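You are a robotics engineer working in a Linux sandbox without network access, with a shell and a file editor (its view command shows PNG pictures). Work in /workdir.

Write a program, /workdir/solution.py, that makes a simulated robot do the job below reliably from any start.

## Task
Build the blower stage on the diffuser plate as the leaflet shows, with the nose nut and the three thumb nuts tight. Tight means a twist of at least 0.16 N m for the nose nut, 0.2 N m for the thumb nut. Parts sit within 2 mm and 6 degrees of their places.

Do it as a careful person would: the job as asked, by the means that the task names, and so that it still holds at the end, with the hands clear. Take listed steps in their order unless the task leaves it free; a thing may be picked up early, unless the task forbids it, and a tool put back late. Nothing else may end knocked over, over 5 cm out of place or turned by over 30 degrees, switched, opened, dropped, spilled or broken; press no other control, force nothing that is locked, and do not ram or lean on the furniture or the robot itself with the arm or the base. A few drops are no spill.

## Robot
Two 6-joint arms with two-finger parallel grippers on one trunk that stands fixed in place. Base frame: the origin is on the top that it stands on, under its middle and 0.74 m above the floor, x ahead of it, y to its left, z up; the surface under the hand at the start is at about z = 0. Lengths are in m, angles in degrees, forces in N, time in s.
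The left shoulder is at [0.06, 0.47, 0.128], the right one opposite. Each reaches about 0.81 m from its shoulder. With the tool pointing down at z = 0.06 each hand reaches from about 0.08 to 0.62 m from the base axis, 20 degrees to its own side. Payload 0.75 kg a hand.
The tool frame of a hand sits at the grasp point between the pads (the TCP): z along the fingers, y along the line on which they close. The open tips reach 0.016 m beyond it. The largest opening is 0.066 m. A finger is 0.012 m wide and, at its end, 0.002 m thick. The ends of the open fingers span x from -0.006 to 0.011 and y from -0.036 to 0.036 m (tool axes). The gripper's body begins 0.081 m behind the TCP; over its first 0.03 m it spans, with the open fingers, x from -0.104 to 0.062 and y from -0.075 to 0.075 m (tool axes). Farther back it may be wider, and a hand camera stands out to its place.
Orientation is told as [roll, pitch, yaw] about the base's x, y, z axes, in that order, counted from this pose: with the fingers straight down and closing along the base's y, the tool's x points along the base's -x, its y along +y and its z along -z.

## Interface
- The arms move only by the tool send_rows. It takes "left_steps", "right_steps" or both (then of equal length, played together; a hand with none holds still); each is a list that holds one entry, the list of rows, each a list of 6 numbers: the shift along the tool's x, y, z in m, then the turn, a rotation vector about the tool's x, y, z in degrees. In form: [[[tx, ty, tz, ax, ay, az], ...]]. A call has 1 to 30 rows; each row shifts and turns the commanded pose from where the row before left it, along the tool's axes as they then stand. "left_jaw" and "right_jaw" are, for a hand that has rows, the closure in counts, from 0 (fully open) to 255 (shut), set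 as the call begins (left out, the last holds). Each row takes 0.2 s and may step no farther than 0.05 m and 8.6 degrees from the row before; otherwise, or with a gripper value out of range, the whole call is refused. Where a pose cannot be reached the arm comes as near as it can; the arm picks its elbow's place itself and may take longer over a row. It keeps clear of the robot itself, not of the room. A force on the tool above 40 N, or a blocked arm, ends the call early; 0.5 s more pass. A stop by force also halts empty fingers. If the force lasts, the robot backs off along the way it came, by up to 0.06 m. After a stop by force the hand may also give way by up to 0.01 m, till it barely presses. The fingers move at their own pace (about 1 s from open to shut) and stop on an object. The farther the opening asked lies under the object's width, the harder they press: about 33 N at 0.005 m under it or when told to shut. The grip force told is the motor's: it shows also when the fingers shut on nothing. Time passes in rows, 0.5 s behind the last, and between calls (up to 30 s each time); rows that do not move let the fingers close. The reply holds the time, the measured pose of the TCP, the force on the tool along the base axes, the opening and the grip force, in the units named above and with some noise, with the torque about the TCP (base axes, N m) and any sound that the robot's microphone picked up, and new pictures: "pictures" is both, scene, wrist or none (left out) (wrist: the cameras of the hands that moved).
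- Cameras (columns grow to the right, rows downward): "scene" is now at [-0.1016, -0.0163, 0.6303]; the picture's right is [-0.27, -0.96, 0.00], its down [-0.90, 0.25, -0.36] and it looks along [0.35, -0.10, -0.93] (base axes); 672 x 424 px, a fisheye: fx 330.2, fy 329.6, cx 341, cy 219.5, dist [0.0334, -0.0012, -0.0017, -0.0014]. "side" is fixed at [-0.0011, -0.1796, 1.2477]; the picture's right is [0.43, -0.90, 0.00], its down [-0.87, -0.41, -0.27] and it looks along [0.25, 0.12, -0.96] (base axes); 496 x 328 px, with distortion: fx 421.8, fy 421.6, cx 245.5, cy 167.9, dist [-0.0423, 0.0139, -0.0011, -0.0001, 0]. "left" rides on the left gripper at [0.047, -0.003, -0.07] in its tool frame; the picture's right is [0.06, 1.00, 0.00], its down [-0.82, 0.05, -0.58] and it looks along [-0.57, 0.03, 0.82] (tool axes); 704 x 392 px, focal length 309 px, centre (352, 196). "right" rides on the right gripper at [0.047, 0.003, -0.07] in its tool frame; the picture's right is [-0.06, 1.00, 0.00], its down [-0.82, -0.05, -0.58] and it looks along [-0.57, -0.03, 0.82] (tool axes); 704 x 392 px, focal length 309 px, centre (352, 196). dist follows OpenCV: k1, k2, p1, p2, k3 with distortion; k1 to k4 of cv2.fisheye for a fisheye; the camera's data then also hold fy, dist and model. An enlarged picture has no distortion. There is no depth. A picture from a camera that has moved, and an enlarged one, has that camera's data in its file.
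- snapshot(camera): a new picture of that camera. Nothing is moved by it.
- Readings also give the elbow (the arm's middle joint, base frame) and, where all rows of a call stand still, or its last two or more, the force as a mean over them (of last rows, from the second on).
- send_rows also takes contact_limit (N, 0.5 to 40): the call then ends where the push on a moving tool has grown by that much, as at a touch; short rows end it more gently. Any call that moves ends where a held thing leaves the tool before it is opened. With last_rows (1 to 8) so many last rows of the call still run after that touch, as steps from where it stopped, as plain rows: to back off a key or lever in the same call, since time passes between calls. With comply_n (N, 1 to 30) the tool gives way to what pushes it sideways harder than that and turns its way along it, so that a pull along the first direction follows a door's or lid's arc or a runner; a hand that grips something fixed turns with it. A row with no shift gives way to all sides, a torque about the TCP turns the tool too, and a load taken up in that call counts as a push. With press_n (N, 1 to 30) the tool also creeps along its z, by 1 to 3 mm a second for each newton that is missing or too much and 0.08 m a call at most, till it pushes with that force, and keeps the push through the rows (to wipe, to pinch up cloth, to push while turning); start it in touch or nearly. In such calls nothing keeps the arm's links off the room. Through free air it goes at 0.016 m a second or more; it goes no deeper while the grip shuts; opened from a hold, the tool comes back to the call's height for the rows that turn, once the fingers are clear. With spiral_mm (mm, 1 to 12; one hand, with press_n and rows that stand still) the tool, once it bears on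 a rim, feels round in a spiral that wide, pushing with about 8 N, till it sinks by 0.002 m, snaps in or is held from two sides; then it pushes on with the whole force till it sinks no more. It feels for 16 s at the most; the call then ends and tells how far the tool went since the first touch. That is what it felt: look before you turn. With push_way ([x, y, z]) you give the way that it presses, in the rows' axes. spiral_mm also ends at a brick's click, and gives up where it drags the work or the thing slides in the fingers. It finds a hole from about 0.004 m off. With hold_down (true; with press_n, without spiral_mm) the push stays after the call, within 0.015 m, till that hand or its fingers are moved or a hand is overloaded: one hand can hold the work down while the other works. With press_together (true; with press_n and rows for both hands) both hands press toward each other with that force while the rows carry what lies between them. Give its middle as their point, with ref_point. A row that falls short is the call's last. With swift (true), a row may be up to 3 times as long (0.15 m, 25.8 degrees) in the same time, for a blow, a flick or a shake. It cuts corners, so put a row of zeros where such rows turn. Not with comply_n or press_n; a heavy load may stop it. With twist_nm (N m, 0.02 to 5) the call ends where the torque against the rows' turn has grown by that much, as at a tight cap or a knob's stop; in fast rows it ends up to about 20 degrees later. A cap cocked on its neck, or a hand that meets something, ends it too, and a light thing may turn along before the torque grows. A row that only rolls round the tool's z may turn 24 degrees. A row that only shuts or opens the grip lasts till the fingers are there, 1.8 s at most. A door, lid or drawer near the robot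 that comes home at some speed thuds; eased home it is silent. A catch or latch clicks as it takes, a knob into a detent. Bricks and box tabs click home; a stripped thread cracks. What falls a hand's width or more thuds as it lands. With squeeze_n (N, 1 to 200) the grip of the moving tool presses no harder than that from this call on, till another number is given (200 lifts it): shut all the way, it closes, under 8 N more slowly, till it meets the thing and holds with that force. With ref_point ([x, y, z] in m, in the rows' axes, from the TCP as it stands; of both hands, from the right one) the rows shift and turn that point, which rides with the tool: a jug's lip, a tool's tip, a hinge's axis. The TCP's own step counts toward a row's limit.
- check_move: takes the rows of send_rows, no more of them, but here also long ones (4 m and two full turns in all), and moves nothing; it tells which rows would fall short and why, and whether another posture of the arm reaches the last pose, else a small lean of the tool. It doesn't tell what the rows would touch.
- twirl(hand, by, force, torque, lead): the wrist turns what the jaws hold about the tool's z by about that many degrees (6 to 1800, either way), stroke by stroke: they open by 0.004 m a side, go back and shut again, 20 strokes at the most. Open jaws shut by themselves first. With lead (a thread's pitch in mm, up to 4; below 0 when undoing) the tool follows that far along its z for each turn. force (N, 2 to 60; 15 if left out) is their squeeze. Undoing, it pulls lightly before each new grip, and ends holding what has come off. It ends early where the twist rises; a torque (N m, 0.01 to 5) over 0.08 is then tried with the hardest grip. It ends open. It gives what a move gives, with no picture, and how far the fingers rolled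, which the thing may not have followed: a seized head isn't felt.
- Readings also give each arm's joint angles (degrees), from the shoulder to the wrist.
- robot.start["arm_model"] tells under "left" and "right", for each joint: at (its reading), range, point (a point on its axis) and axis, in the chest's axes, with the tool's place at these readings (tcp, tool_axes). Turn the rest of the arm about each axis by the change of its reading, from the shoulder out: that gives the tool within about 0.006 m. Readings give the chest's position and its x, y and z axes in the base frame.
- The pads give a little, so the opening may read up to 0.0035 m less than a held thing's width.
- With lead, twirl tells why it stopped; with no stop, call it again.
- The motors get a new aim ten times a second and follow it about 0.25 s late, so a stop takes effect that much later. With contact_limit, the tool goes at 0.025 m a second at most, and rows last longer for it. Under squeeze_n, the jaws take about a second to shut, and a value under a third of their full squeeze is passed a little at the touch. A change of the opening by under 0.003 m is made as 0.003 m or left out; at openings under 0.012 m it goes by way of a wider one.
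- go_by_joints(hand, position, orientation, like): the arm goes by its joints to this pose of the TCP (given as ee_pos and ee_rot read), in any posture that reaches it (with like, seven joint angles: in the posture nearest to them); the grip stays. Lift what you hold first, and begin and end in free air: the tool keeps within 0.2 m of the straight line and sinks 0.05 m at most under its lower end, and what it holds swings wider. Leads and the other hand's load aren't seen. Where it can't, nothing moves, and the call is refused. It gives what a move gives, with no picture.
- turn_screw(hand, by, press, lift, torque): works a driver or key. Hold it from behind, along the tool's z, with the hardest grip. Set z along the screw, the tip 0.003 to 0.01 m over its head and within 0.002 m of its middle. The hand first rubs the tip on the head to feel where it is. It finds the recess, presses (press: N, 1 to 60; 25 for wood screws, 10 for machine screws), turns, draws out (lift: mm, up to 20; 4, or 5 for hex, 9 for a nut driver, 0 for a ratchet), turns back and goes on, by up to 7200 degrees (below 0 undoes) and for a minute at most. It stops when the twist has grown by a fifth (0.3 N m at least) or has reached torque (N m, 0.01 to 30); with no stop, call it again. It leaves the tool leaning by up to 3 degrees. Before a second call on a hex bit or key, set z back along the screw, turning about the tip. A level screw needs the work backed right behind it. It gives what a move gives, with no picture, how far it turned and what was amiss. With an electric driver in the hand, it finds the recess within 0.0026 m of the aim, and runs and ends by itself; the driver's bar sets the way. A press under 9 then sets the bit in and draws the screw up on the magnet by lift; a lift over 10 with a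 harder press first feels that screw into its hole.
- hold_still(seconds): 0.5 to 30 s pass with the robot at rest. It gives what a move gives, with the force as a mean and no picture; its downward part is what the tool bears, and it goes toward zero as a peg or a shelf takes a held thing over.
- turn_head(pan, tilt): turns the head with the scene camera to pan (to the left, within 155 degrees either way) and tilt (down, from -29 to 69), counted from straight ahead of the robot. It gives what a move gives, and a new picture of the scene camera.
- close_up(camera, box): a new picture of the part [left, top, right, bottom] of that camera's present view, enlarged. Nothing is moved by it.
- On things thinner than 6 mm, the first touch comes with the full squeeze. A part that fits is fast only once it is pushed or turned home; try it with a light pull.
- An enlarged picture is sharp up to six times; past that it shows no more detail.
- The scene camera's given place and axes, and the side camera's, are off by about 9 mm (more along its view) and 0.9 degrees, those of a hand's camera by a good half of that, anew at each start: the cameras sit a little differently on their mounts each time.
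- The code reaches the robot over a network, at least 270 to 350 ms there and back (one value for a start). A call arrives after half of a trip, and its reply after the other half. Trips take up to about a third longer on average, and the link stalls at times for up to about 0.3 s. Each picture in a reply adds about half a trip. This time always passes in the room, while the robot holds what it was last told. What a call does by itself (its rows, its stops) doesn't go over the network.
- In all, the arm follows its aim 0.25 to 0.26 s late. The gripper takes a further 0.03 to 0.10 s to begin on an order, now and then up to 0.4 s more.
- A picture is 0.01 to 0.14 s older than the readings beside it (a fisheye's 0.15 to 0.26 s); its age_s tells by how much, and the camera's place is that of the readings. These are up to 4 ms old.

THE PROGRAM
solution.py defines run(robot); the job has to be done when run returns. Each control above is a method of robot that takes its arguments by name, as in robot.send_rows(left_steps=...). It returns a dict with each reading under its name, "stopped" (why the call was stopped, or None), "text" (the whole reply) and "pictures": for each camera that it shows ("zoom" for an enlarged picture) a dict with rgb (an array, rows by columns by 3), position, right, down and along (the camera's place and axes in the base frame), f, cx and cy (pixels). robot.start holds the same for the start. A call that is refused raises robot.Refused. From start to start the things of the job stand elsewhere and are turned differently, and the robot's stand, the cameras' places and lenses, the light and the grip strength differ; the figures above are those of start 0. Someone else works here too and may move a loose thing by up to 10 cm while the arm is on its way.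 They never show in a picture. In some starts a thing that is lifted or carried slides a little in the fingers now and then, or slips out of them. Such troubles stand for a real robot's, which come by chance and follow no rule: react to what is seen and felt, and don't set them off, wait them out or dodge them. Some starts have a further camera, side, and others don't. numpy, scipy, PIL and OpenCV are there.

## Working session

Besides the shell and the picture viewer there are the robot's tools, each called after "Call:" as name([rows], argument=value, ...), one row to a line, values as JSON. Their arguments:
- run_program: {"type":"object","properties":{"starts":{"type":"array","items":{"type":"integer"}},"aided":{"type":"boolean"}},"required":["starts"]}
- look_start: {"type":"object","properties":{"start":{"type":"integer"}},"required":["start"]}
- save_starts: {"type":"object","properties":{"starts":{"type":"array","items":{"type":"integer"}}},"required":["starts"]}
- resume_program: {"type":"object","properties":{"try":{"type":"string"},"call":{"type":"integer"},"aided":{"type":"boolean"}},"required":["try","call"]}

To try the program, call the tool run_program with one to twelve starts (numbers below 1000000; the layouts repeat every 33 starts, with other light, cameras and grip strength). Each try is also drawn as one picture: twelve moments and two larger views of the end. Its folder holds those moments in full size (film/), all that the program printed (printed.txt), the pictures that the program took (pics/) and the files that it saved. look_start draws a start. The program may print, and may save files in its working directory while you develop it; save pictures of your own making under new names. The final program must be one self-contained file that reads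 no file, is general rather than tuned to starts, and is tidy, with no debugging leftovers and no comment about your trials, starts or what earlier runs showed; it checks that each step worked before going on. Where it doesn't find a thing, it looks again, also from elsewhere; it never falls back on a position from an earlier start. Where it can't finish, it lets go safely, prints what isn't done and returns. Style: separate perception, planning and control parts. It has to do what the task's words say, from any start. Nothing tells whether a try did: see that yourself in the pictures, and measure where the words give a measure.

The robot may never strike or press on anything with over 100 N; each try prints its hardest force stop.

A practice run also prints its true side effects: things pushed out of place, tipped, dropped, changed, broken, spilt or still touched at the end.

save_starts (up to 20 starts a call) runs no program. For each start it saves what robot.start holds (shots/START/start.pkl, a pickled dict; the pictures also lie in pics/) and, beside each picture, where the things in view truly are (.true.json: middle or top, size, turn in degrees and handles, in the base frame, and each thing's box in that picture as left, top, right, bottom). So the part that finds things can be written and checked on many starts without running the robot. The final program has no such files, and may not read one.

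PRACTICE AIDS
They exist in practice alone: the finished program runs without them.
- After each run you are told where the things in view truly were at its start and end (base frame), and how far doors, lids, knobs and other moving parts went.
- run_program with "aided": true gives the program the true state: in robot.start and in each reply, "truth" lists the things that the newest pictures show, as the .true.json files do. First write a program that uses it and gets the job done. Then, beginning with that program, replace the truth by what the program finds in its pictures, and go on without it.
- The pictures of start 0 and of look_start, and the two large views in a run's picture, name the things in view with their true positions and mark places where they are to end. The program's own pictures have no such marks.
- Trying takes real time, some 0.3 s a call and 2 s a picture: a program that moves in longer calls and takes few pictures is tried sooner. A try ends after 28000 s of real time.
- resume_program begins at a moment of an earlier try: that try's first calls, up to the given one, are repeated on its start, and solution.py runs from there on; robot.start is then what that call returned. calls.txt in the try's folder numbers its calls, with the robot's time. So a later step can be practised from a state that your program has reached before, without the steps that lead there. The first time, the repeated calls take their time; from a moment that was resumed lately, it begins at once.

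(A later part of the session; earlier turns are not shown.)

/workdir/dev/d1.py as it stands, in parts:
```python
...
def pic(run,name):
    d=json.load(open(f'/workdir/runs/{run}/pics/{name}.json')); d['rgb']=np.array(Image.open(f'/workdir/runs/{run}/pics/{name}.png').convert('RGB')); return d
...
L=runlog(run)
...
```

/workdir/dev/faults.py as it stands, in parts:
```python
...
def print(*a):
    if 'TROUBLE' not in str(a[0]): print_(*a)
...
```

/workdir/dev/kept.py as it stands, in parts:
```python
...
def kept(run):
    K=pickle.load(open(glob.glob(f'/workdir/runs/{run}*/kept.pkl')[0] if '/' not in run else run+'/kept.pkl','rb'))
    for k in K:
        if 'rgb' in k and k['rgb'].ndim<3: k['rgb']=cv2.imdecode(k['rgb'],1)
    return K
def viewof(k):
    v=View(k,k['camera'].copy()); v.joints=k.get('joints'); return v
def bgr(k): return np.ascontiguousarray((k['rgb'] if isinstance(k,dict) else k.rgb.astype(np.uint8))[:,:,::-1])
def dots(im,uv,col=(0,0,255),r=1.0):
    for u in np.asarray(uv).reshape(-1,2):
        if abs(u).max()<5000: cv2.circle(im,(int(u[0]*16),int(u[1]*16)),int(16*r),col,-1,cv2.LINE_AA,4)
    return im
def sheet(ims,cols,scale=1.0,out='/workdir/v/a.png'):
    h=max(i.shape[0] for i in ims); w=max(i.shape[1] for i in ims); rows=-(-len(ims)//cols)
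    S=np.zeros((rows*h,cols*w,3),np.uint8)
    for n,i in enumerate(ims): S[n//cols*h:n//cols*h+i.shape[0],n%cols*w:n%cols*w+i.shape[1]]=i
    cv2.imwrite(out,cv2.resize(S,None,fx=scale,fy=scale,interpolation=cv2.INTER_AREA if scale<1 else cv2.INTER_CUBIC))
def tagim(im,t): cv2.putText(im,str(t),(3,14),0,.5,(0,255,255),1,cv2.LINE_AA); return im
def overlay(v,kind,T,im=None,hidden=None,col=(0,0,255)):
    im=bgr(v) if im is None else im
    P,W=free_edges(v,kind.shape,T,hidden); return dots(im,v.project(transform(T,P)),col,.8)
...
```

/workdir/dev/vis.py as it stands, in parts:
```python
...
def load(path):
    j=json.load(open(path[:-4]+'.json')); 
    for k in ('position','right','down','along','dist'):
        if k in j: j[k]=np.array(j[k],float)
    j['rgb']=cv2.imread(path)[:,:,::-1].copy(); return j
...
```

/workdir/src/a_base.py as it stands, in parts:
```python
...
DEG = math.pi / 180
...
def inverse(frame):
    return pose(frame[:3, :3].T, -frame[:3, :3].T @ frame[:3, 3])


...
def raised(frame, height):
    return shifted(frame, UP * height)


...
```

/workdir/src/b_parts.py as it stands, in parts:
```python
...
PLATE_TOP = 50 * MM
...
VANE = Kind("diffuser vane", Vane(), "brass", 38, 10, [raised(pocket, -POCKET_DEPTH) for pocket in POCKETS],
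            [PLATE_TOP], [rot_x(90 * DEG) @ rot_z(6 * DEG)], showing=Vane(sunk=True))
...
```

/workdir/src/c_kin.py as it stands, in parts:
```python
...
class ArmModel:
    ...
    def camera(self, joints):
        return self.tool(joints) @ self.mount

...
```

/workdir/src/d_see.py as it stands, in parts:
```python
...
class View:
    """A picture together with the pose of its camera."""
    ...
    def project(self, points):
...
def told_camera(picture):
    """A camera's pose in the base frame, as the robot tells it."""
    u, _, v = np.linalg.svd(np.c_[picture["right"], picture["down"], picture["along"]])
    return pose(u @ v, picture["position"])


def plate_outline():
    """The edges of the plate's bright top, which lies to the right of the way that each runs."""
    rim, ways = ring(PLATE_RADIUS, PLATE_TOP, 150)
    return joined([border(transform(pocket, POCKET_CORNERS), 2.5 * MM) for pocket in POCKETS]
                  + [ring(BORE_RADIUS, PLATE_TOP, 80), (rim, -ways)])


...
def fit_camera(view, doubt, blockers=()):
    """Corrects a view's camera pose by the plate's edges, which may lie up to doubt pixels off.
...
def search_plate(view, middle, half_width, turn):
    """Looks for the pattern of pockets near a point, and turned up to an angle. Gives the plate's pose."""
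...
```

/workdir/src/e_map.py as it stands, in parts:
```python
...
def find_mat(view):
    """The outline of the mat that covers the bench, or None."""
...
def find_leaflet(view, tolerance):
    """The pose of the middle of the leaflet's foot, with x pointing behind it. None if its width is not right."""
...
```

View /workdir/v/a.png

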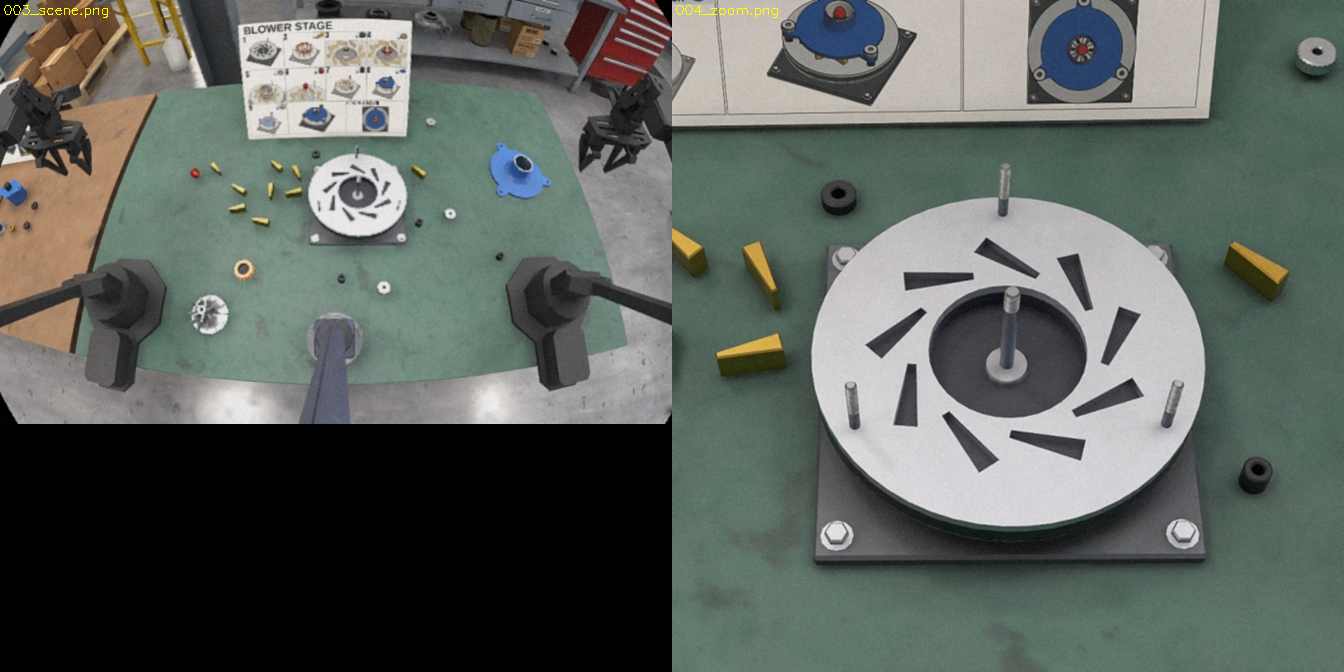

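```bash
cd /workdir && cat > dev/d1b.py <<'EOF'
exec(open('/workdir/dev/d1.py').read().split('class R')[0])
picture=dict(L[3][2]['pictures']['scene'],rgb=pic(run,'003_scene')['rgb'])
view=View(picture,told_camera(picture))
plate=search_plate(view,[0.3,0],0.25,18*DEG); print(plate)
picture=dict(L[4][2]['pictures']['zoom'],rgb=pic(run,'004_zoom')['rgb'])
close=View(picture,inverse(plate)@told_camera(picture))
print(fit_camera(close,16) is not None)
base=close.camera@inverse(told_camera(picture)); view.camera=base@view.camera
print(find_mat(view)); print(find_leaflet(view,.04), find_leaflet(view,.15))
EOF
python3 dev/d1b.py; sed -n 60,200p src/d_see.py
```

```text
[[ 0.999 -0.035  0.     0.29 ]
 [ 0.035  0.999  0.    -0.035]
 [ 0.     0.     1.     0.   ]
 [ 0.     0.     0.     1.   ]]
False
[[-0.4   -0.627  0.   ]
 [ 0.429 -0.65   0.   ]
 [ 0.464  0.629  0.   ]
 [-0.366  0.651  0.   ]]
[[ 1.     0.017  0.     0.21 ]
 [-0.017  1.     0.     0.065]
 [ 0.     0.     1.     0.   ]
 [ 0.     0.     0.     1.   ]] [[ 1.     0.017  0.     0.21 ]
 [-0.017  1.     0.     0.065]
 [ 0.     0.     1.     0.   ]
 [ 0.     0.     0.     1.   ]]
        blur = round(blur * 2) / 2
        if blur not in self._tensors:
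            smooth = cv2.GaussianBlur(self.tones, (0, 0), blur)
            x, y = cv2.Sobel(smooth, -1, 1, 0) * blur / 8, cv2.Sobel(smooth, -1, 0, 1) * blur / 8
            self._tensors[blur] = np.dstack([(x * x).sum(2), (x * y).sum(2), (y * y).sum(2)])
        return self._tensors[blur]

    def covered(self, bodies, margin=0.0, slack=0.0):
        """A mask of the pixels that these convex clouds hide, with a margin in pixels and a slack in m."""
        mask = np.zeros(self.rgb.shape[:2], np.uint8)
        for body in bodies:
            depths = (body - self.eye) @ self.camera[:3, 2] - 0.012
            ahead, behind = depths > 0, depths <= 0
            if not ahead.any():
                continue
            shares = depths[ahead, None] / (depths[ahead, None] - depths[behind])
            cut = body[ahead, None] + (body[behind] - body[ahead, None]) * shares[..., None]
            hull = cv2.convexHull(np.round(self.project(np.vstack([body[ahead], *cut]))).astype(np.int32))
            rim = margin + slack * self.focal[0] / max(depths.mean(), 0.1)
            cv2.fillConvexPoly(mask, hull, 1)
            cv2.polylines(mask, [hull], True, 1, max(1, round(2 * rim)))
        return mask


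def told_camera(picture):
    """A camera's pose in the base frame, as the robot tells it."""
    u, _, v = np.linalg.svd(np.c_[picture["right"], picture["down"], picture["along"]])
    return pose(u @ v, picture["position"])


def plate_outline():
    """The edges of the plate's bright top, which lies to the right of the way that each runs."""
    rim, ways = ring(PLATE_RADIUS, PLATE_TOP, 150)
    return joined([border(transform(pocket, POCKET_CORNERS), 2.5 * MM) for pocket in POCKETS]
                  + [ring(BORE_RADIUS, PLATE_TOP, 80), (rim, -ways)])


def profiles(view, image, points, ways, reach, hidden):
    """Cuts through the image across model edges, from their left to their right as seen from above.

    Gives the pixels of the points, the cuts' directions, the steps along them, the image's slope
    at each step, and which cuts are in free view.
    """
    pixels = view.project(points)
    along = unit(view.project(points + ways * 0.1 * MM) - pixels)
    across = np.c_[-along[:, 1], along[:, 0]]
    steps = np.arange(-reach - 3, reach + 3.1, 0.5)
    cuts = pixels[:, None] + across[:, None] * steps[None, :, None]
    values = sum(view.sample(image, cuts + along[:, None] * side) for side in (-1, 0, 1)) / 3
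    free = view.shows(cuts[:, 0]) & view.shows(cuts[:, -1])
    if hidden is not None:
        free &= view.sample(hidden, pixels[None])[0] == 0
    return pixels, across, steps, 2 * gaussian_filter1d(values, 1.6, axis=1, order=1), free


def peaks_of(strength, steps, reach):
    middle = strength[:, 1:-1]
    peaks = (middle >= strength[:, :-2]) & (middle > strength[:, 2:]) & (abs(steps[1:-1]) <= reach)
    return np.pad(peaks, ((0, 0), (1, 1)))


def peak_place(strength, steps, index):
    index = np.clip(index, 1, len(steps) - 2)
    before, top, after = (strength[np.arange(len(index)), index + k] for k in (-1, 0, 1))
    return steps[index] + 0.25 * np.clip((before - after) / np.minimum(before - 2 * top + after, -1e-6), -1, 1)


def solve_edges(misfit, unknowns, spread, scale):
    """Robust Gauss-Newton steps under a prior about zero. Gives the unknowns and their covariance."""
    prior = np.diag(1 / spread ** 2)
    for _ in range(3):
        errors = misfit(unknowns)
        slopes = np.stack([(misfit(unknowns + step) - errors) / 1e-5 for step in np.eye(len(spread)) * 1e-5], 1)
        weights = 1 / (1 + (errors / scale) ** 2) ** 2 / (2.5 * scale) ** 2
        covariance = np.linalg.inv(slopes.T @ (slopes * weights[:, None]) + prior)
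        unknowns = unknowns - covariance @ (slopes.T @ (weights * errors) + prior @ unknowns)
    return unknowns, covariance


def fit_camera(view, doubt, blockers=()):
    """Corrects a view's camera pose by the plate's edges, which may lie up to doubt pixels off.

    Gives the covariance of the pose, or None if the plate is not made out.
    """
    points, ways = plate_outline()
    grey = view.rgb.mean(2)
    hidden = view.covered(blockers, 3)
    start, unknowns = view.camera, np.zeros(7)
    spread = np.r_[[20 * MM] * 3, [3 * DEG] * 3, 0.5]
    for reach in [r for r in (16, 11, 7, 4.5) if r <= doubt] + [3, 2, 2]:
        pixels, across, steps, slope, free = profiles(view, grey, points, ways, reach, hidden)
        peaks = peaks_of(slope, steps, reach) & (slope > np.maximum(4, 0.4 * slope.max(1))[:, None])
        found = free & peaks.any(1)
        if found.sum() < 60:
            view.camera = start
            return None
        last = len(steps) - 1 - np.argmax(peaks[:, ::-1], 1)
        edges = pixels + across * peak_place(slope, steps, last)[:, None]

        def misfit(values):
            view.camera = nudged(start, values[:6])
            return ((view.project(points[found]) - edges[found]) * across[found]).sum(1) - values[6]

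        unknowns, covariance = solve_edges(misfit, unknowns, spread, max(0.35, reach / 4))
        errors = misfit(unknowns)
    if (abs(errors) < 0.6).sum() < max(60, 0.45 * free.sum()):
        view.camera = start
        return None
    return covariance[:6, :6]


def search_plate(view, middle, half_width, turn):
    """Looks for the pattern of pockets near a point, and turned up to an angle. Gives the plate's pose."""
    count = round(half_width / MM) + 100
    offsets = np.arange(-count, count + 1) * MM
    grid = np.stack(np.broadcast_arrays(middle[0] + offsets[None], middle[1] + offsets[:, None], PLATE_TOP), -1)
    pixels = view.project(grid)
    valid = view.shows(pixels).astype(np.float32)
    bright = np.clip((view.sample(view.rgb.mean(2), pixels) - 110) / 50, -1, 1) * valid
    bright -= valid * cv2.blur(bright, (25, 25)) / np.maximum(cv2.blur(valid, (25, 25)), 0.1)
    best = None
    for yaw in np.arange(-turn, turn + 1e-6, 2 * DEG):
        pattern = np.ones((201, 201), np.float32)
        for pocket in POCKETS:
            outline = transform(pose(rot_z(yaw)) @ pocket, POCKET_CORNERS)[:, :2] / MM + 100
            cv2.fillPoly(pattern, [np.round(outline * 16).astype(np.int32)], -1, shift=4)
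        cv2.circle(pattern, (100, 100), round(BORE_RADIUS / MM), -1, -1)
        scores = cv2.matchTemplate(bright, pattern - cv2.blur(pattern, (25, 25)), cv2.TM_CCORR)
        _, score, _, (column, row) = cv2.minMaxLoc(scores)
        if best is None or score > best[0]:
            best = score, pose(rot_z(yaw), grid[row + 100, column + 100] * [1, 1, 0])
    return best[1]


def free_edges(view, shape, frame, hidden):
    """The edges of a shape that the view should show: their points and ways, in the shape's frame."""
    points, ways = shape.edges(transform(inverse(frame), view.eye))
    pixels = view.project(transform(frame, points))
    free = view.shows(pixels, 5)
    if hidden is not None:
        free &= view.sample(hidden, pixels[None])[0] == 0
```

```bash
cd /workdir && for r in runs/03[268]_* runs/040_*; do grep -c turn_head $r/calls.txt; done | sort | uniq -c; cat >> dev/d1b.py <<'EOF'
picture=dict(L[3][2]['pictures']['scene'],rgb=pic(run,'003_scene')['rgb'])
view=View(picture,told_camera(picture)); print(view.project(raised(plate,PLATE_TOP)[:3,3]))
picture=dict(L[4][2]['pictures']['zoom'],rgb=pic(run,'004_zoom')['rgb'])
close=View(picture,inverse(plate)@told_camera(picture))
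im=dots(bgr(close),close.project(plate_outline()[0])); cv2.imwrite('v/a.png',im)
EOF
python3 dev/d1b.py | tail -1
```

```text
     48 1
[357.266 191.275]
```

View /workdir/v/a.png

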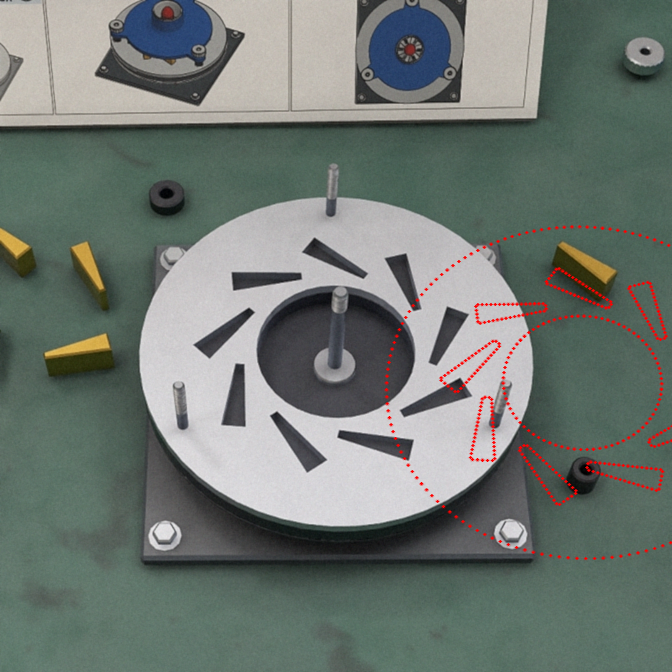

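```bash
cd /workdir && sed -i "s#runs/{run}\*/#runs/{run}/#g" dev/kept.py && python3 dev/d1.py
```

```text
[[ 1.     0.006  0.    -0.294]
 [-0.006  1.     0.     0.039]
 [ 0.     0.     1.     0.   ]
 [ 0.     0.     0.     1.   ]] [[ 1.    -0.009  0.     0.216]
 [ 0.009  1.     0.     0.074]
 [ 0.     0.     1.     0.   ]
 [ 0.     0.     0.     1.   ]]
[62. 21. 65.  0. 94.  0.] [-15. -24. 208.]
[  66.   19.   71.  -15.   77. -129.] [ 19.   1. 205.]
[  34.   47.   31.   34.  115. -107.] [126. -72. 187.]
[ 26.   2. 111.  39.  65. -96.] [  43. -168.  141.]
[ 63. -15. 135.  -1.  26.   2.] [ -70. -118.  123.]
[ 97.   4. 109. -38.  66.  96.] [-168.  -43.  141.]
[ 92.  54.  26. -33. 115. 110.] [-149.   88.  141.]
[ 57.  20.  69.  15.  78. 129.] [ -1.  19. 205.]
[  56.   45.   27.    0.  108. -141.] [ 69.  15. 189.]
[ 51.  34.  38.  21. 111.  86.] [ 26. -11. 248.]
[ 62.  -8. 103.  -0.  65.   1.] [-53. -91. 220.]
[ 73.  32.  41. -21. 109. -85.] [-26.  11. 248.]
[('left', array([-66.,  43.,  26.,   0., 110.,  -0.])), ('left', array([ -57.,   30.,   54.,  -16.,   85., -127.])), ('left', array([-91.,  13.,  88.,  35.,  70., -80.])), ('left', array([-66., -11., 127.,   1.,  30.,  -2.])), ('left', array([-66.,   5.,  88.,  -0.,  67.,  -0.])), ('left', array([-36.,  12.,  98., -38.,  65.,  90.])), ('left', array([-73.,  29.,  55.,  16.,  84., 127.])), ('right', array([62., 21., 65., -0., 94.,  0.])), ('right', array([  66.,   19.,   71.,  -15.,   77., -129.])), ('right', array([  33.,   47.,   31.,   34.,  116., -107.])), ('right', array([ 26.,   3., 111.,  38.,  66., -97.])), ('right', array([ 62., -15., 135.,  -1.,  26.,   1.])), ('right', array([ 97.,   4., 109., -38.,  65.,  96.]))]
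True True True True True True True True True True True True sight True
sight True
sight True
sight True
sight True
sight True
[True, True, True, True, True, True, False, True, True, True, True, True]
[ 97.   4. 109. -38.  65.  96.] 23 304
[62. 21. 65.  0. 94.  0.] 102 351
[  66.   19.   71.  -15.   77. -129.] 98 341
[  34.   47.   31.   34.  115. -107.] 120 311
[ 26.   2. 111.  39.  65. -96.] 119 305
[ 63. -15. 135.  -1.  26.   2.] 64 287
[ 97.   4. 109. -38.  66.  96.] 22 303
[ 92.  54.  26. -33. 115. 110.] 121 220
[ 57.  20.  69.  15.  78. 129.] 136 300
[  56.   45.   27.    0.  108. -141.] 111 248
[ 51.  34.  38.  21. 111.  86.] 179 351
[ 62.  -8. 103.  -0.  65.   1.] 113 407
[ 73.  32.  41. -21. 109. -85.] 167 380
```

```bash
cd /workdir && for s in 1 6 9 14; do echo "== $s"; grep -v "  id \|  sink\|  held\|  sight\|  seated\|  confirm\|spiral" runs/040_start$s/lines.txt | grep -A7 "DROP" | cut -c1-190 | head -34; done
```

```text
== 1
   374 #157 DROP diffuser vane [ -8.  88. 107.]
   376 #158 TROUBLE dev drop on plate
   383 #162 searched 8 [5, 1, 1, 1, 1, 3, 1, 3]
   383 #162 MOVE 7 diffuser vane right lean 12 spin 90 w 38 from [-151.  228.] to [-32. -51.  44.] cost 1.1
   404 #173   picked 37.1 6.8 elbow 36
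   437 #188 MOVE 8 diffuser vane right lean 0 spin 90 w 38 from [ 42. 121.] to [60. -2. 44.] cost 2.3
   451 #194   picked 37.1 8.4 elbow 37
   470 #207 MOVE 9 diffuser vane left lean -7 spin 90 w 38 from [-57. 526.] to [-28.  53.  44.] cost 3.8
--
   504 #219 DROP diffuser vane [-27.  55. 111.]
   506 #220 TROUBLE dev drop on plate
   581 #239 searched 8 [2, 1, 1, 1, 1, 3, 1, 3]
   636 #251 LUMP diffuser vane hint [-27.  54. 138.] (array([-28.,  47.,  43.]), 'yaw', 27, 'size', array([23., 40., 23.]), 'tips', np.float64(2.5)) v 84 94 state 11
   636 #251 RETRIEVAL None
   685 #265 searched 8 [2, 1, 1, 1, 1, 3, 1, 3]
   748 #279 LUMP diffuser vane hint [-28.  47.  55.] (array([-27.,  47.,  46.]), 'yaw', 31, 'size', array([22., 40., 20.]), 'tips', 1.5) v 106 116 state 13
   748 #279 RETRIEVAL ('right', 'lean', 0, 'spin', 90, 'w', 23, 'cost', np.float64(27.3))
--
   926 #359 DROP diffuser vane [  3.  26. 140.]
   929 #360 TROUBLE dev drop on plate
   977 #374 searched 8 [1, 1, 1, 1, 1, 3, 1, 3]
  1037 #387 LUMP diffuser vane hint [  4.  28. 167.] (array([15., 24., 32.]), 'yaw', 14, 'size', array([38., 26., 30.]), 'tips', np.float64(7.0)) v 137 147 state 20
  1037 #387 RETRIEVAL ('right', 'lean', -7, 'spin', 18, 'w', 34, 'cost', np.float64(37.3))
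  1062 #397 TROUBLE the fingers missed the diffuser vane
  1121 #412 searched 8 [1, 1, 1, 1, 1, 3, 1, 3]
  1175 #423 LUMP diffuser vane hint [15. 24. 47.] (array([16., 18., 32.]), 'yaw', 73, 'size', array([28., 43., 18.]), 'tips', 1.5) v 157 167 state 22
--
  1767 #658 DROP diffuser vane [ 10.  17. 138.]
  1768 #659 TROUBLE dev drop on plate
  1847 #679 searched 8 [0, 1, 1, 1, 1, 3, 1, 3]
  1905 #691 LUMP diffuser vane hint [ 14.  15. 163.] (array([21.,  5., 32.]), 'yaw', 14, 'size', array([38., 27., 20.]), 'tips', np.float64(4.0)) v 239 249 state 35
  1905 #691 RETRIEVAL ('right', 'lean', 0, 'spin', 0, 'w', 28, 'cost', np.float64(4.8))
  1926 #700   picked 20.1 2.7 elbow 82
  1944 #710 searched 8 [1, 1, 1, 1, 1, 3, 1, 3]
== 6
   308 #142 DROP diffuser vane [ 26.  61. 118.]
   309 #143 TROUBLE dev drop on plate
   318 #147 searched 8 [5, 1, 1, 1, 1, 3, 1, 3]
   318 #147 MOVE 7 diffuser vane left lean -26 spin 270 w 38 from [159. 297.] to [60. -2. 44.] cost 3.5
   335 #155   picked 36.9 7.7 elbow 72
   373 #179 MOVE 8 diffuser vane left lean 22 spin 270 w 38 from [-13. 388.] to [-58. -18.  44.] cost 3.8
   388 #188   picked 36.9 10.4 elbow 116
   414 #200 MOVE 9 diffuser vane left lean 0 spin 90 w 38 from [-25. 249.] to [-128.  154.    0.] cost 7.0
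--
   473 #223 DROP diffuser vane [-38. -19. 108.]
   474 #224 TROUBLE dev drop on plate
   552 #245 searched 8 [2, 1, 1, 1, 1, 3, 1, 3]
   608 #257 LUMP diffuser vane hint [-36. -19. 133.] (array([-22., -12.,  32.]), 'yaw', 24, 'size', array([24., 42., 18.]), 'tips', 1.5) v 79 89 state 12
   608 #257 RETRIEVAL ('right', 'lean', 0, 'spin', 0, 'w', 43, 'cost', np.float64(29.3))
   634 #269 TROUBLE the right arm was stopped: stopped in row 2 (right hand): the force on the tool passed its limit at 48 N (the readings are from after the stop); the commanded pose is now
   639 #273 TROUBLE the right arm was stopped: stopped in row 2 (right hand): the force on the tool passed its limit at 48 N (the readings are from after the stop); the commanded pose is now
   710 #293 searched 8 [2, 1, 1, 1, 1, 3, 1, 3]
== 9
   392 #163 DROP diffuser vane [  3.  70. 135.]
   393 #164 TROUBLE dev drop on plate
   403 #169 searched 8 [5, 1, 1, 1, 1, 3, 1, 3]
   403 #169 MOVE 9 diffuser vane right lean 12 spin 90 w 38 from [-206.    6.] to [60. -2. 44.] cost 1.2
   421 #179   picked 37.2 9.5 elbow 113
   445 #193 MOVE 10 diffuser vane left lean -3 spin 90 w 38 from [ 31. 476.] to [-56.  23.  44.] cost 3.1
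   471 #204   picked 37.2 10.1 elbow 134
   492 #215 MOVE 11 diffuser vane left lean -19 spin 270 w 38 from [-201.  284.] to [48. 37. 44.] cost 5.5
--
   513 #224 DROP diffuser vane [  8.  67. 134.]
   516 #225 TROUBLE dev drop on plate
   588 #244 searched 8 [2, 1, 1, 1, 1, 3, 1, 3]
   653 #258 LUMP diffuser vane hint [  9.  67. 161.] (array([38., 56., 50.]), 'yaw', 6, 'size', array([22., 38., 10.]), 'tips', 1.5) v 88 98 state 13
   653 #258 RETRIEVAL ('right', 'lean', 0, 'spin', 0, 'w', 39, 'cost', np.float64(28.9))
   668 #263 TROUBLE the fingers missed the diffuser vane
   772 #288 searched 8 [2, 1, 1, 1, 1, 3, 1, 3]
   841 #302 LUMP diffuser vane hint [38. 56. 55.] (array([39., 43., 50.]), 'yaw', 90, 'size', array([39., 24., 13.]), 'tips', 1.5) v 110 120 state 15
--
  1004 #368 DROP diffuser vane [-67. -39. 112.]
  1006 #369 TROUBLE dev drop on plate
  1014 #373 searched 8 [2, 1, 1, 1, 1, 3, 1, 3]
  1014 #373 MOVE 21 diffuser vane right lean 33 spin 0 w 38 from [ -26. -178.] to [ 172. -216.    0.] cost 15.2
  1034 #382   picked 37.2 4.9 elbow 143
  1049 #389 MOVE 22 diffuser vane right lean 0 spin 90 w 38 from [ 171. -221.] to [ 45. -41.  44.] cost 3.0
  1070 #399   picked 37.2 9.0 elbow 105
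  1093 #409 MOVE 23 diffuser vane left lean 33 spin 0 w 38 from [110. 209.] to [-89. 155.   0.] cost 16.7
--
  1167 #441 DROP diffuser vane [-44.  53. 110.]
  1168 #442 TROUBLE dev drop on plate
  1225 #457 searched 8 [0, 1, 1, 1, 1, 3, 1, 3]
  1286 #470 LUMP diffuser vane hint [-39.  52. 132.] (array([30., 13., 32.]), 'yaw', 18, 'size', array([20., 43., 27.]), 'tips', 1.5) v 150 160 state 26
  1286 #470 RETRIEVAL ('right', 'lean', 33, 'spin', 180, 'w', 44, 'cost', np.float64(34.9))
  1313 #481 TROUBLE the right arm was stopped: stopped in row 2 (right hand): the force on the tool passed its limit at 47 N (the readings are from after the stop); the commanded pose is now
  1318 #485 TROUBLE the right arm was stopped: stopped in row 2 (right hand): the force on the tool passed its limit at 44 N (the readings are from after the stop); the commanded pose is now
== 14
   438 #172 DROP diffuser vane [ -2. -34. 138.]
   440 #173 TROUBLE dev drop on plate
   498 #188 searched 8 [4, 1, 1, 1, 1, 3, 1, 3]
   559 #202 LUMP diffuser vane hint [ -0. -32. 162.] (array([-15.,  18.,  32.]), 'yaw', 59, 'size', array([49., 26., 20.]), 'tips', 1.5) v 76 86 state 7
   559 #202 RETRIEVAL ('right', 'lean', -3, 'spin', 72, 'w', 51, 'cost', np.float64(36.0))
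   593 #217 TROUBLE the right arm was stopped: stopped in row 2 (right hand): the force on the tool passed its limit at 54 N (the readings are from after the stop); the commanded pose is now
   598 #221 TROUBLE the right arm was stopped: stopped in row 2 (right hand): the force on the tool passed its limit at 51 N (the readings are from after the stop); the commanded pose is now
   602 #225 TROUBLE the right arm was stopped: stopped in row 2 (right hand): the force on the tool passed its limit at 52 N (the readings are from after the stop); the commanded pose is now
```

```bash
cd /workdir && sed -n 1,254p src/b_parts.py | sed -n 95,254p; cat dev/tr.py
```

```text
        points, ways = ring(12.1 * MM, top, 24)
        outer = points[:, 0] > 4 * MM
        lug = joined([ring(3.2 * MM, top, 12), (points[outer], ways[outer])]
                     + [line(np.array([3.8, 11.5 * side, 5.9]) * MM, np.array([-14, 15.5 * side, 5.9]) * MM,
                             2.5 * MM, 2 * MM) for side in (-1, 1)])
        for stud in STUDS:
            seat = pose(rot_z(math.atan2(stud[1], stud[0])), stud)
            self.lines.append((transform(seat, lug[0]), lug[1] @ seat[:3, :3].T))
            body = np.vstack([drum(12.1 * MM, top), drum(15.5 * MM, top) - [16 * MM, 0, 0]])
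            self.tiers.append(transform(seat, body))
        self.pieces = self.tiers[:1] + self.tiers[2:]
        self.hull = np.vstack(self.tiers[3:] + [self.hull])
        self.hull = self.hull[ConvexHull(self.hull).vertices]
        self.radius = STUD_CIRCLE + 12.1 * MM


class Vane:
    """A wedge with chamfered top and bottom edges. Of one that is sunk in its pocket, only the upper part shows."""

    def __init__(self, sunk=False):
        self.radius, self.height = 20 * MM, 21 * MM
        inner, outer = np.array([36.3, 2.35, 10]) * MM, np.array([38, 4, 12]) * MM
        rings = [wedge(*outer, POCKET_DEPTH)] if sunk else [wedge(*inner), wedge(*outer, 1.25 * MM)]
        rings += [wedge(*outer, 19.75 * MM), wedge(*inner, 21 * MM)]
        self.lines = joined([border(corners, 1.8 * MM) for corners in rings]
                            + [line(a, b, 1.8 * MM, 1.2 * MM) for a, b in zip(rings[-3], rings[-2])])
        self.hull = np.vstack(rings)
        self.tiers = self.pieces = [self.hull]
        self.faces = ConvexHull(self.hull).equations

    def edges(self, eye):
        points, ways = self.lines
        ahead = points + unit(eye - points) * 0.5 * MM
        seen = (ahead @ self.faces[:, :3].T + self.faces[:, 3]).max(1) > 0
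        return points[seen], ways[seen]


class Lump:
    """The rough shape of a part that has come to rest in no known way."""

    def __init__(self, cloud):
        self.hull = cloud[ConvexHull(cloud, qhull_options="QJ").vertices]
        self.tiers = self.pieces = [self.hull]
        self.radius, self.height = np.linalg.norm(cloud[:, :2], axis=1).max(), cloud[:, 2].max()


class Kind:
    """A kind of part.

    Its width and the fingertips' height (in mm) tell where it is held. Its seats are where it belongs, its
    entries the heights at which it has to be in line on the way down, its attitudes the ways that it can rest.
    A nut's thread is its pitch and the twist at which it is tight; its travel is how far it screws down.
    Showing is what is seen of a part in its seat.
    """

    def __init__(self, name, shape, colour, width, tips, seats, entries, tipped=(), thread=None, showing=None):
        self.name, self.shape, self.colour, self.thread = name, shape, colour, thread
        self.width, self.tips = width * MM, tips * MM
        self.seats, self.entries, self.showing = seats, entries, showing or shape
        self.travel, self.rough = THREAD_TURNS * thread[0] if thread else 0.0, isinstance(shape, Lump)
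        self.attitudes = [pose(turn, -UP * (shape.hull @ turn[2]).min()) for turn in (np.eye(3), *tipped)]

    def at_rest(self, frame):
        """Where a part comes to rest if it is let go at a pose: it tips about its lowest point."""
        up = max((frame[:3, :3] @ attitude[2, :3] for attitude in self.attitudes), key=lambda way: way[2])
        if is_lying(frame) and isinstance(self.shape, Turned):
            up = unit(UP - frame[:3, 2] * frame[2, 2])
        corners = transform(frame, self.shape.hull)
        foot = corners[corners[:, 2].argmin()]
        axis = np.cross(up, UP)
        frame = pose(rot(unit(axis) * math.asin(np.linalg.norm(axis))), foot) @ pose(None, -foot) @ frame
        return raised(frame, -transform(frame, self.shape.hull)[:, 2].min())


PLATE_TOP = 50 * MM
PLATE_RADIUS = 106 * MM
BORE_RADIUS, BORE_FLOOR = 42.85 * MM, 32 * MM
FLANGE_TOP, SHAFT_TOP, STUD_TOP = 35.5 * MM, 102.4 * MM, 89.5 * MM
POCKET_CORNERS = wedge(38.8 * MM, 4.72 * MM, 12.89 * MM)
POCKET_DEPTH = 6 * MM
POCKETS = [pose(rot_z((55.05 + 40 * k) * DEG), 60.4 * MM * heading((40 * k - 2.3) * DEG) + UP * PLATE_TOP)
           for k in range(9)]
STUD_CIRCLE = 94.05 * MM
STUDS = [STUD_CIRCLE * heading(120 * DEG * k) for k in range(3)]

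COLLAR_TOP, HUB_TOP, SPACER_TOP, LUG_TOP = 45.7 * MM, 91.8 * MM, 66 * MM, 72 * MM
ON_ITS_SIDE, UPSIDE_DOWN = rot_y(90 * DEG), rot_y(180 * DEG)
THREAD_TURNS = 6


def on_shaft(height):
    return [pose(None, UP * height)]


def on_studs(height):
    return [pose(None, stud + UP * height) for stud in STUDS]


VANE = Kind("diffuser vane", Vane(), "brass", 38, 10, [raised(pocket, -POCKET_DEPTH) for pocket in POCKETS],
            [PLATE_TOP], [rot_x(90 * DEG) @ rot_z(6 * DEG)], showing=Vane(sunk=True))
COLLAR = Kind("shaft collar", sleeve(4.33, 11, 10), "grey", 22, 3, on_shaft(FLANGE_TOP), [SHAFT_TOP], [ON_ITS_SIDE])
SEAL = Kind("labyrinth seal", sleeve(12.33, 20.5, 12), "orange", 41, 4, on_shaft(BORE_FLOOR),
            [COLLAR_TOP, FLANGE_TOP], [ON_ITS_SIDE])
IMPELLER = Kind("impeller", Impeller(), "grey", 18, 36, on_shaft(COLLAR_TOP), [SHAFT_TOP])
NOSE_NUT = Kind("nose nut", Turned([(4.2, 1), (5.2, 0), (10, 0), (11.35, 1.1), (11.35, 12), (10.8, 13.2), (10, 16.5),
                                    (8.2, 20), (5.3, 23.5), (2.7, 25.5), (0, 26.3), (0, 13), (4.2, 13)], range(5)),
                "red", 22, 3, on_shaft(HUB_TOP), [SHAFT_TOP], [ON_ITS_SIDE], (1.25 * MM, 0.16))
SPACER = Kind("spacer sleeve", sleeve(3.35, 8, 16), "grey", 16, 5, on_studs(PLATE_TOP), [STUD_TOP], [ON_ITS_SIDE])
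SHROUD = Kind("inlet shroud", Shroud(), "blue", 54, 28, on_shaft(SPACER_TOP), [STUD_TOP])
THUMB_NUT = Kind("thumb nut", Turned([(3.3, 0), (8, 0), (8, 5), (13, 5), (13, 14), (12, 15), (4.35, 15), (3.3, 14)],
                                     [0, 1, 3, 4, 5, 6, 7]), "grey", 26, 5, on_studs(LUG_TOP), [STUD_TOP],
                 [ON_ITS_SIDE, UPSIDE_DOWN], (1.0 * MM, 0.2))
KINDS = [VANE, COLLAR, SEAL, IMPELLER, NOSE_NUT, SPACER, SHROUD, THUMB_NUT]

PINS = [drum(4 * MM, SHAFT_TOP)] + [drum(3 * MM, STUD_TOP) + stud for stud in STUDS]
PLATE_BODIES = ([box((-105, 105), (-105, 105), (0, 18)), drum(BORE_RADIUS, BORE_FLOOR), *PINS]
                + [np.array([radius * heading(angle + side * 7.5 * DEG) + UP * height for side in (-1, 0, 1)
                             for radius in (BORE_RADIUS, PLATE_RADIUS) for height in (0, PLATE_TOP)])
                   for angle in np.arange(0, 360, 15) * DEG])
LEAFLET_WIDTH = 430 * MM
LEAFLET_SLABS = [box((0.575 * z - 3, 310 - 0.575 * z), (-222, 222), (z, z + 10)) for z in range(0, 270, 10)]

# The robot's feet and its mast, as upright cylinders in its base frame: x, y, radius and height.
ROBOT_POSTS = np.array([(0.06, side, *size) for side in (-0.47, 0.47) for size in ((0.104, 0.01), (0.066, 0.15))]
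                       + [(0.007, 0, 0.05, 0.01), (0.007, 0, 0.03, 0.06)]
                       + [(0.007 - 0.17 * z, 0, 0.022, z + 0.05) for z in np.arange(0.05, 0.6, 0.05)])

# The gripper, in the tool frame. A finger's y counts outward from its tip's inner face.
FULL_OPENING = 66 * MM
TIPS = np.array([3.8, 0, 15.5]) * MM
FINGER_BLADE = np.array([[x, y, z] for z, xs, ys in ((16, (-1.5, 9.8), (0, 2.2)), (-42, (-18, 21), (3.5, 22)))
                         for x in xs for y in ys]) * MM
FINGER_ROOT = np.array([[x, y, z] for x in (-20, 22) for y in (4, 58) for z in (-39, -60)]) * MM


def fingers(tool, opening):
    """The convex pieces of the two fingers."""
    return [transform(tool, (piece + [0, opening / 2, 0]) * [1, side, 1])
            for piece in (FINGER_BLADE, FINGER_ROOT) for side in (-1, 1)]


def block(xs, ys, zs, spacing=18):
    """Points on the faces of a box, which is given in mm."""
    axes = [np.linspace(*span, 2 + int((span[1] - span[0]) / spacing)) for span in (xs, ys, zs)]
    grid = np.stack(np.meshgrid(*axes), -1).reshape(-1, 3)
    return grid[((grid == grid.min(0)) | (grid == grid.max(0))).any(1)] * MM


@functools.lru_cache(None)
def finger_cloud(opening):
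    """Points on the fingers, close enough together that no stud passes between them."""
    tip, knee = FINGER_BLADE[:4], FINGER_BLADE[4:]
    finger = np.vstack([border((tip + (knee - tip) * share)[[0, 1, 3, 2]], 5 * MM, 0)[0]
                        for share in np.linspace(0, 1, 9) ** 1.5] + [block((-20, 22), (4, 46), (-50, -42), 9)])
    return np.vstack([(finger + [0, opening / 2, 0]) * [1, side, 1] for side in (-1, 1)])


HAND_CLOUD = np.vstack([block((-104, 62), (-75, 75), (-111, -81)), block((30, 70), (-24, 24), (-100, -62)),
                        block((-45, 45), (-45, 45), (-230, -125))])
HAND_CAMERA = {"rgb": np.zeros((392, 704, 3), np.float32), "f": 309, "cx": 352, "cy": 196}
exec(open('/workdir/dev/kept.py').read())
run,h,a,b=sys.argv[1],sys.argv[2],int(sys.argv[3]),int(sys.argv[4])
np.set_printoptions(precision=2)
S=states(run); M=benchof([s for t,s in S if s['call']<=a][-1])[1][h]
for i,c,n,qa,q,r in replay(run,h):
    if a<=i<=b: print(i,c,n,q/DEG,(qa-q)/DEG,(M.tool(q)[:3,3]/MM).round(1),r[h+'_wrist_force'],r['stopped'] or '')
```

```bash
cd /workdir && python3 dev/tr.py 040_start6 right 258 280 | cut -c1-200; python3 dev/tr.py 040_start14 right 205 226 | cut -c1-200;  python3 - <<'EOF'
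import pickle
L=pickle.load(open('/workdir/runs/040_start6/log.pkl','rb'))
for i in range(264,276): print(i,L[i][0],{k:(v if 'steps' not in k else v[0][:3]) for k,v in L[i][1].items() if k not in('position','orientation','like')},L[i][2].get('right_opening'),L[i][2].get('right_grasp_force'),L[i][2].get('right_wrist_force'),(L[i][2].get('stopped') or '')[:400])
EOF
```

```text
258 612.2 1 [ 64.78  29.08  48.38  -0.82 103.69 141.29] [-0.17 -0.09 -0.93  0.23  0.15  0.13] [-43.   73.4 226.5] [-5.4, -11.0, -6.2] 
259 617.3 21 [56.19 19.4  90.36 -0.58 71.86 31.06] [-0.14  0.18 -0.46  0.   -0.04 -0.06] [-10.   -7.5  89.9] [0.6, -0.1, 3.0] 
261 620.1 4 [56.16 22.25 92.74 -0.99 66.61 31.35] [-0.09 -0.23  0.31 -0.03 -0.37  0.09] [-7.3 -6.3 56.4] [0.9, 1.6, 3.8] 
262 621.1 1 [56.14 22.24 92.82 -0.96 66.41 31.32] [ 0.03 -1.18 -0.52 -0.03 -0.19  0.03] [-7.1 -6.1 56.1] [-3.0, -4.6, -2.2] 
263 622.2 1 [56.19 22.24 92.71 -0.7  66.5  31.47] [-0.03 -1.18 -0.4   0.16 -0.09 -0.15] [-7.9 -5.2 56.7] [-2.8, -4.4, -1.6] 
264 623.2 1 [56.14 22.53 92.73 -0.58 66.58 31.27] [ 0.04  0.05 -0.45 -0.13 -0.08  0.2 ] [-8.4 -5.8 54.3] [-3.2, -4.5, 0.4] 
265 624.2 1 [56.12 22.84 92.6  -0.56 66.61 31.23] [ 0.06 -0.09 -0.34 -0.15 -0.11  0.23] [-8.2 -5.7 52.5] [-3.2, -4.1, 1.2] 
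266 630.0 1 [56.11 22.35 92.39 -0.99 66.48 30.51] [ 0.07  0.4  -0.13  0.29  0.03  0.95] [-5.7 -4.6 57.3] [-1.9, -1.9, 10.8] 
267 631.6 2 [56.35 22.89 90.73 -0.56 69.38 31.22] [-0.17 -4.59 -1.73 -0.13  1.39  0.22] [-9.2 -4.  61.1] [-0.7, -1.4, -0.2] stopped in row 2 (right hand): the force on the tool passed its limit at 48 
270 635.0 1 [56.31 22.87 90.78 -0.47 69.3  31.15] [-0.   -1.21 -0.44  0.   -0.   -0.  ] [-9.2 -4.  61. ] [1.6, 2.5, 0.5] 
271 636.4 2 [56.31 23.38 89.5  -0.26 71.58 30.92] [ 0.01 -4.51 -2.21 -0.22  2.04  0.26] [-10.5  -4.7  63.4] [-2.0, -1.5, 9.1] stopped in row 2 (right hand): the force on the tool passed its limit at 4
274 639.7 1 [56.31 23.38 89.5  -0.26 71.58 30.92] [-0.   -1.22 -0.44  0.   -0.   -0.  ] [-10.5  -4.7  63.4] [-2.0, -3.6, -1.7] 
275 641.4 1 [56.31 23.37 89.49 -0.26 71.59 30.92] [-0.   -1.21 -0.43  0.   -0.02 -0.  ] [-10.5  -4.7  63.5] [-2.2, -1.3, -1.0] 
276 642.8 3 [56.25 20.67 84.47 -0.2  78.82 30.83] [-0.14 -1.97 -1.41 -0.08  0.66  0.11] [ -8.8  -2.5 109.6] [-0.3, 1.3, -4.8] 
277 645.8 1 [56.23 20.65 84.26 -0.12 79.   30.79] [-0.12 -1.95 -1.2  -0.16  0.48  0.15] [ -8.7  -2.1 110.8] [-1.5, -3.3, -1.4] 
278 651.2 23 [  40.18  -15.85  106.05  -14.38   85.34 -114.74] [-0.14 -1.63  0.2  -0.27  0.03 -0.08] [   2.4 -216.2  238.6] [4.7, 4.6, 1.8] 
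280 655.3 12 [ 76.02  34.31  37.53 -13.39 118.61 -54.55] [ 0.15 -1.05  0.9   0.16 -0.68  0.57] [-101.3   76.2  242.4] [-1.1, -6.1, -2.6] 
205 573.1 1 [ -9.42 -31.67 114.55   0.4   96.58  -9.38] [ 0.34  0.21 -0.57 -0.18 -0.05  0.22] [  -8.7 -447.5  251.1] [-2.4, -0.1, -1.7] 
206 579.6 28 [ 65.18  25.06  80.7    0.93  73.79 -69.18] [ 0.2  -0.07 -1.17  0.04  0.42 -0.36] [-7.6 10.9 93.7] [-4.2, -9.2, -0.9] 
208 582.5 4 [ 65.41  27.26  84.44   0.98  68.17 -69.46] [ 0.19  0.11 -0.33 -0.06  0.03 -0.16] [-9.9 10.  57.1] [1.5, 0.5, 2.3] 
209 583.5 1 [ 65.43  27.4   84.33   0.97  67.82 -69.54] [-0.02 -1.41 -0.32  0.02 -0.49  0.08] [-9.3 11.5 56.5] [-1.3, -3.7, -1.9] 
210 584.5 1 [ 65.35  27.55  84.28   1.01  67.82 -69.63] [ 0.08  0.02 -0.39 -0.04  0.01  0.1 ] [-8.8 11.4 55.5] [-0.9, -2.1, 2.3] 
211 585.5 1 [ 65.33  28.14  84.24   0.97  68.04 -69.64] [ 0.1  -0.39 -0.35 -0.   -0.2   0.11] [-9.1 10.1 50.8] [-2.9, -8.5, -0.3] 
212 586.5 1 [ 65.61  27.87  83.28   0.54  68.76 -69.28] [-0.01 -2.67 -0.6   0.09 -0.11  0.11] [-8.8 13.2 57.6] [0.1, -0.9, -3.8] 
213 587.5 1 [ 65.61  28.34  83.12   0.53  68.99 -69.28] [ 0.01 -0.17 -0.28  0.01 -0.23  0.  ] [-9.  12.7 54.5] [-1.9, -5.8, 0.6] 
214 589.4 1 [ 65.13  28.07  83.11   0.17  70.04 -68.72] [ 0.49  0.1  -0.27  0.37 -1.29 -0.55] [-5.7  7.6 56.7] [-1.6, -8.1, 15.4] 
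215 590.8 2 [ 65.29  28.4   82.21   0.08  71.29 -69.32] [ 0.32 -4.32 -2.6  -0.19  2.95  0.99] [-6.7  8.1 58.4] [0.3, -0.5, 2.7] stopped in row 2 (right hand): the force on the tool passed its limit at
218 594.1 1 [ 65.33  28.41  82.16  -0.02  71.35 -69.25] [-0.04 -1.31 -0.41  0.1  -0.05 -0.07] [-6.7  8.1 58.5] [-3.0, -5.2, -6.0] 
219 595.5 2 [ 65.34  29.16  80.91  -0.04  72.94 -69.32] [-0.05 -4.72 -2.29 -0.24  2.6   0.44] [-6.7  8.3 58.6] [1.4, 1.2, 4.6] stopped in row 2 (right hand): the force on the tool passed its limit at 
222 598.8 1 [ 65.34  29.16  80.91  -0.04  72.94 -69.32] [ 0.   -1.29 -0.45 -0.    0.    0.  ] [-6.7  8.3 58.6] [-2.5, -6.3, -6.1] 
223 600.2 2 [ 65.35  29.83  79.75  -0.02  74.38 -69.5 ] [ 0.   -4.63 -2.4  -0.29  2.74  0.56] [-6.7  8.7 58.8] [2.5, 4.3, 7.4] stopped in row 2 (right hand): the force on the tool passed its limit at 
226 603.6 1 [ 65.36  29.76  79.86  -0.05  74.24 -69.48] [ 0.   -1.3  -0.45 -0.    0.    0.  ] [-6.7  8.7 58.8] [-2.5, -5.4, -4.0] 
264 send_rows {'right_steps': [[0.0016, -0.0012, 0.0115, 0.95, 1.28, 0.04]]} 0.0509 0.0 [-3.2, -4.5, 0.4] 
265 send_rows {'right_steps': [[0.0001, -0.0001, 0.0013, 0.09, 0.15, -0.0]]} 0.0509 0.0 [-3.2, -4.1, 1.2] 
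266 send_rows {'right_steps': [[0.0, 0.0, 0.0, 0.0, 0.0, 0.0]], 'right_jaw': 255} 0.0087 32.9 [-1.9, -1.9, 10.8] 
267 send_rows {'right_steps': [[-0.0054, 0.0027, -0.0378, -1.78, -2.95, 0.06], [0.0001, -0.0002, -0.0126, 0.0, -0.01, 0.02]]} 0.003 32.5 [-0.7, -1.4, -0.2] stopped in row 2 (right hand): the force on the tool passed its limit at 48 N (the readings are from after the stop); the commanded pose is now the measured one
268 hold_still {'seconds': 0.5} 0.003 33.1 [-1.1, 0.0, -0.5] 
269 go_by_joints {'hand': 'right'} 0.003 32.8 [2.2, 2.5, 0.8] 
270 send_rows {'right_steps': [[0.0, 0.0, 0.0, 0.0, 0.0, 0.0]], 'right_jaw': 255} 0.003 32.7 [1.6, 2.5, 0.5] 
271 send_rows {'right_steps': [[-0.0024, 0.0012, -0.0241, -0.78, -1.31, 0.04], [0.0004, -0.0004, -0.0126, 0.01, -0.01, 0.03]]} 0.0023 33.1 [-2.0, -1.5, 9.1] stopped in row 2 (right hand): the force on the tool passed its limit at 48 N (the readings are from after the stop); the commanded pose is now the measured one
272 hold_still {'seconds': 0.5} 0.0023 33.7 [-1.1, 0.2, 6.8] 
273 go_by_joints {'hand': 'right'} 0.0023 33.3 [-1.8, -2.8, -2.2] 
274 send_rows {'right_steps': [[0.0, 0.0, 0.0, 0.0, 0.0, 0.0]], 'right_jaw': 255} 0.0023 33.4 [-2.0, -3.6, -1.7] 
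275 send_rows {'right_steps': [[0.0, 0.0, 0.0, 0.0, 0.0, 0.0]], 'right_jaw': 170} 0.022 0.1 [-2.2, -1.3, -1.0] 
```

```bash
cd /workdir && grep -v "  id grey\|  sink\|  held\|  sight\|  seated\|spiral" runs/040_start8/lines.txt | cut -c1-170 | grep -n "no longer" | head -3; grep -v "  id grey\|  sink\|  held\|  sight\|  seated\|spiral" runs/040_start8/lines.txt | cut -c1-170 | grep -B14 -A8 -m1 "no longer"
```

```text
64:   939 #366 TROUBLE the diffuser vane is no longer where it was
68:   966 #373 TROUBLE the diffuser vane is no longer where it was
72:   996 #381 TROUBLE the diffuser vane is no longer where it was
   694 #284 TROUBLE dev drop on plate
   743 #297 searched 8 [2, 1, 1, 1, 1, 3, 1, 3]
   795 #308 LUMP diffuser vane hint [ 43.  44. 134.] (array([76., 40., 50.]), 'yaw', 58, 'size', array([39., 22., 15.]), 'tips', 1.5) v 99 109 state 14
   795 #308 RETRIEVAL ('right', 'lean', 0, 'spin', 0, 'w', 22, 'cost', np.float64(27.2))
   811 #316   picked 20.0 6.1 elbow 59
   840 #326   id brass 4.2 [  85. -165.] ('diffuser vane', 90) v 111
   840 #326 searched 8 [3, 1, 1, 1, 1, 3, 1, 3]
   840 #326 MOVE 16 diffuser vane left lean 22 spin 270 w 38 from [-241.  440.] to [-158.   96.    0.] cost 9.9
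   860 #330   confirm [0.54, 0.57, 0.26] [-0.6 -0.5  0.2  0.  -0.  -0.5] v 112
   868 #336   picked 36.9 10.6 elbow 144
   879 #341 MOVE 17 diffuser vane right lean 0 spin 90 w 38 from [-157.   95.] to [ 45. -41.  44.] cost 3.0
   891 #344   confirm [0.96, 0.96, 0.64] [0.3 0.1 0.1 0.1 0.  0.5] v 113
   899 #350   picked 36.9 8.7 elbow 81
   916 #361 MOVE 18 diffuser vane left lean 33 spin 0 w 38 from [-181.  180.] to [-53. 156.   0.] cost 14.4
   939 #366 TROUBLE the diffuser vane is no longer where it was
   954 #370   id brass 4.6 [-188.  185.] ('diffuser vane', 90) v 120
   954 #370 searched 8 [2, 1, 1, 1, 1, 3, 1, 3]
   954 #370 MOVE 20 diffuser vane left lean 33 spin 0 w 38 from [-182.  180.] to [-53. 156.   0.] cost 14.4
   966 #373 TROUBLE the diffuser vane is no longer where it was
   978 #377   id brass 4.2 [-191.  190.] ('diffuser vane', 90) v 123
   978 #377 searched 8 [2, 1, 1, 1, 1, 3, 1, 3]
   978 #377 MOVE 22 diffuser vane left lean 33 spin 0 w 38 from [-182.  179.] to [-53. 156.   0.] cost 14.4
   996 #381 TROUBLE the diffuser vane is no longer where it was
```

```bash
cd /workdir && cat > dev/d2.py <<'EOF'
exec(open('/workdir/dev/kept.py').read())
K=kept('040_start8')
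idx=[i for i,k in enumerate(K) if 364<=k['call']<=381]
print([(i,K[i]['call']) for i in idx])
ims=[]
for i in [114,115,116,120,121,122]:
    k=K[i]; v=viewof(k); im=bgr(v)
    for kk,f,_ in k['loose']:
        if kk==0: overlay(v,VANE,f,im)
    ims.append(tagim(im,f"{i} call {k['call']}"))
sheet(ims,2,.9)
EOF
python3 dev/d2.py
```

```text
[(117, 366), (118, 368), (119, 369), (120, 370), (121, 373), (122, 376), (123, 377), (124, 381)]
```

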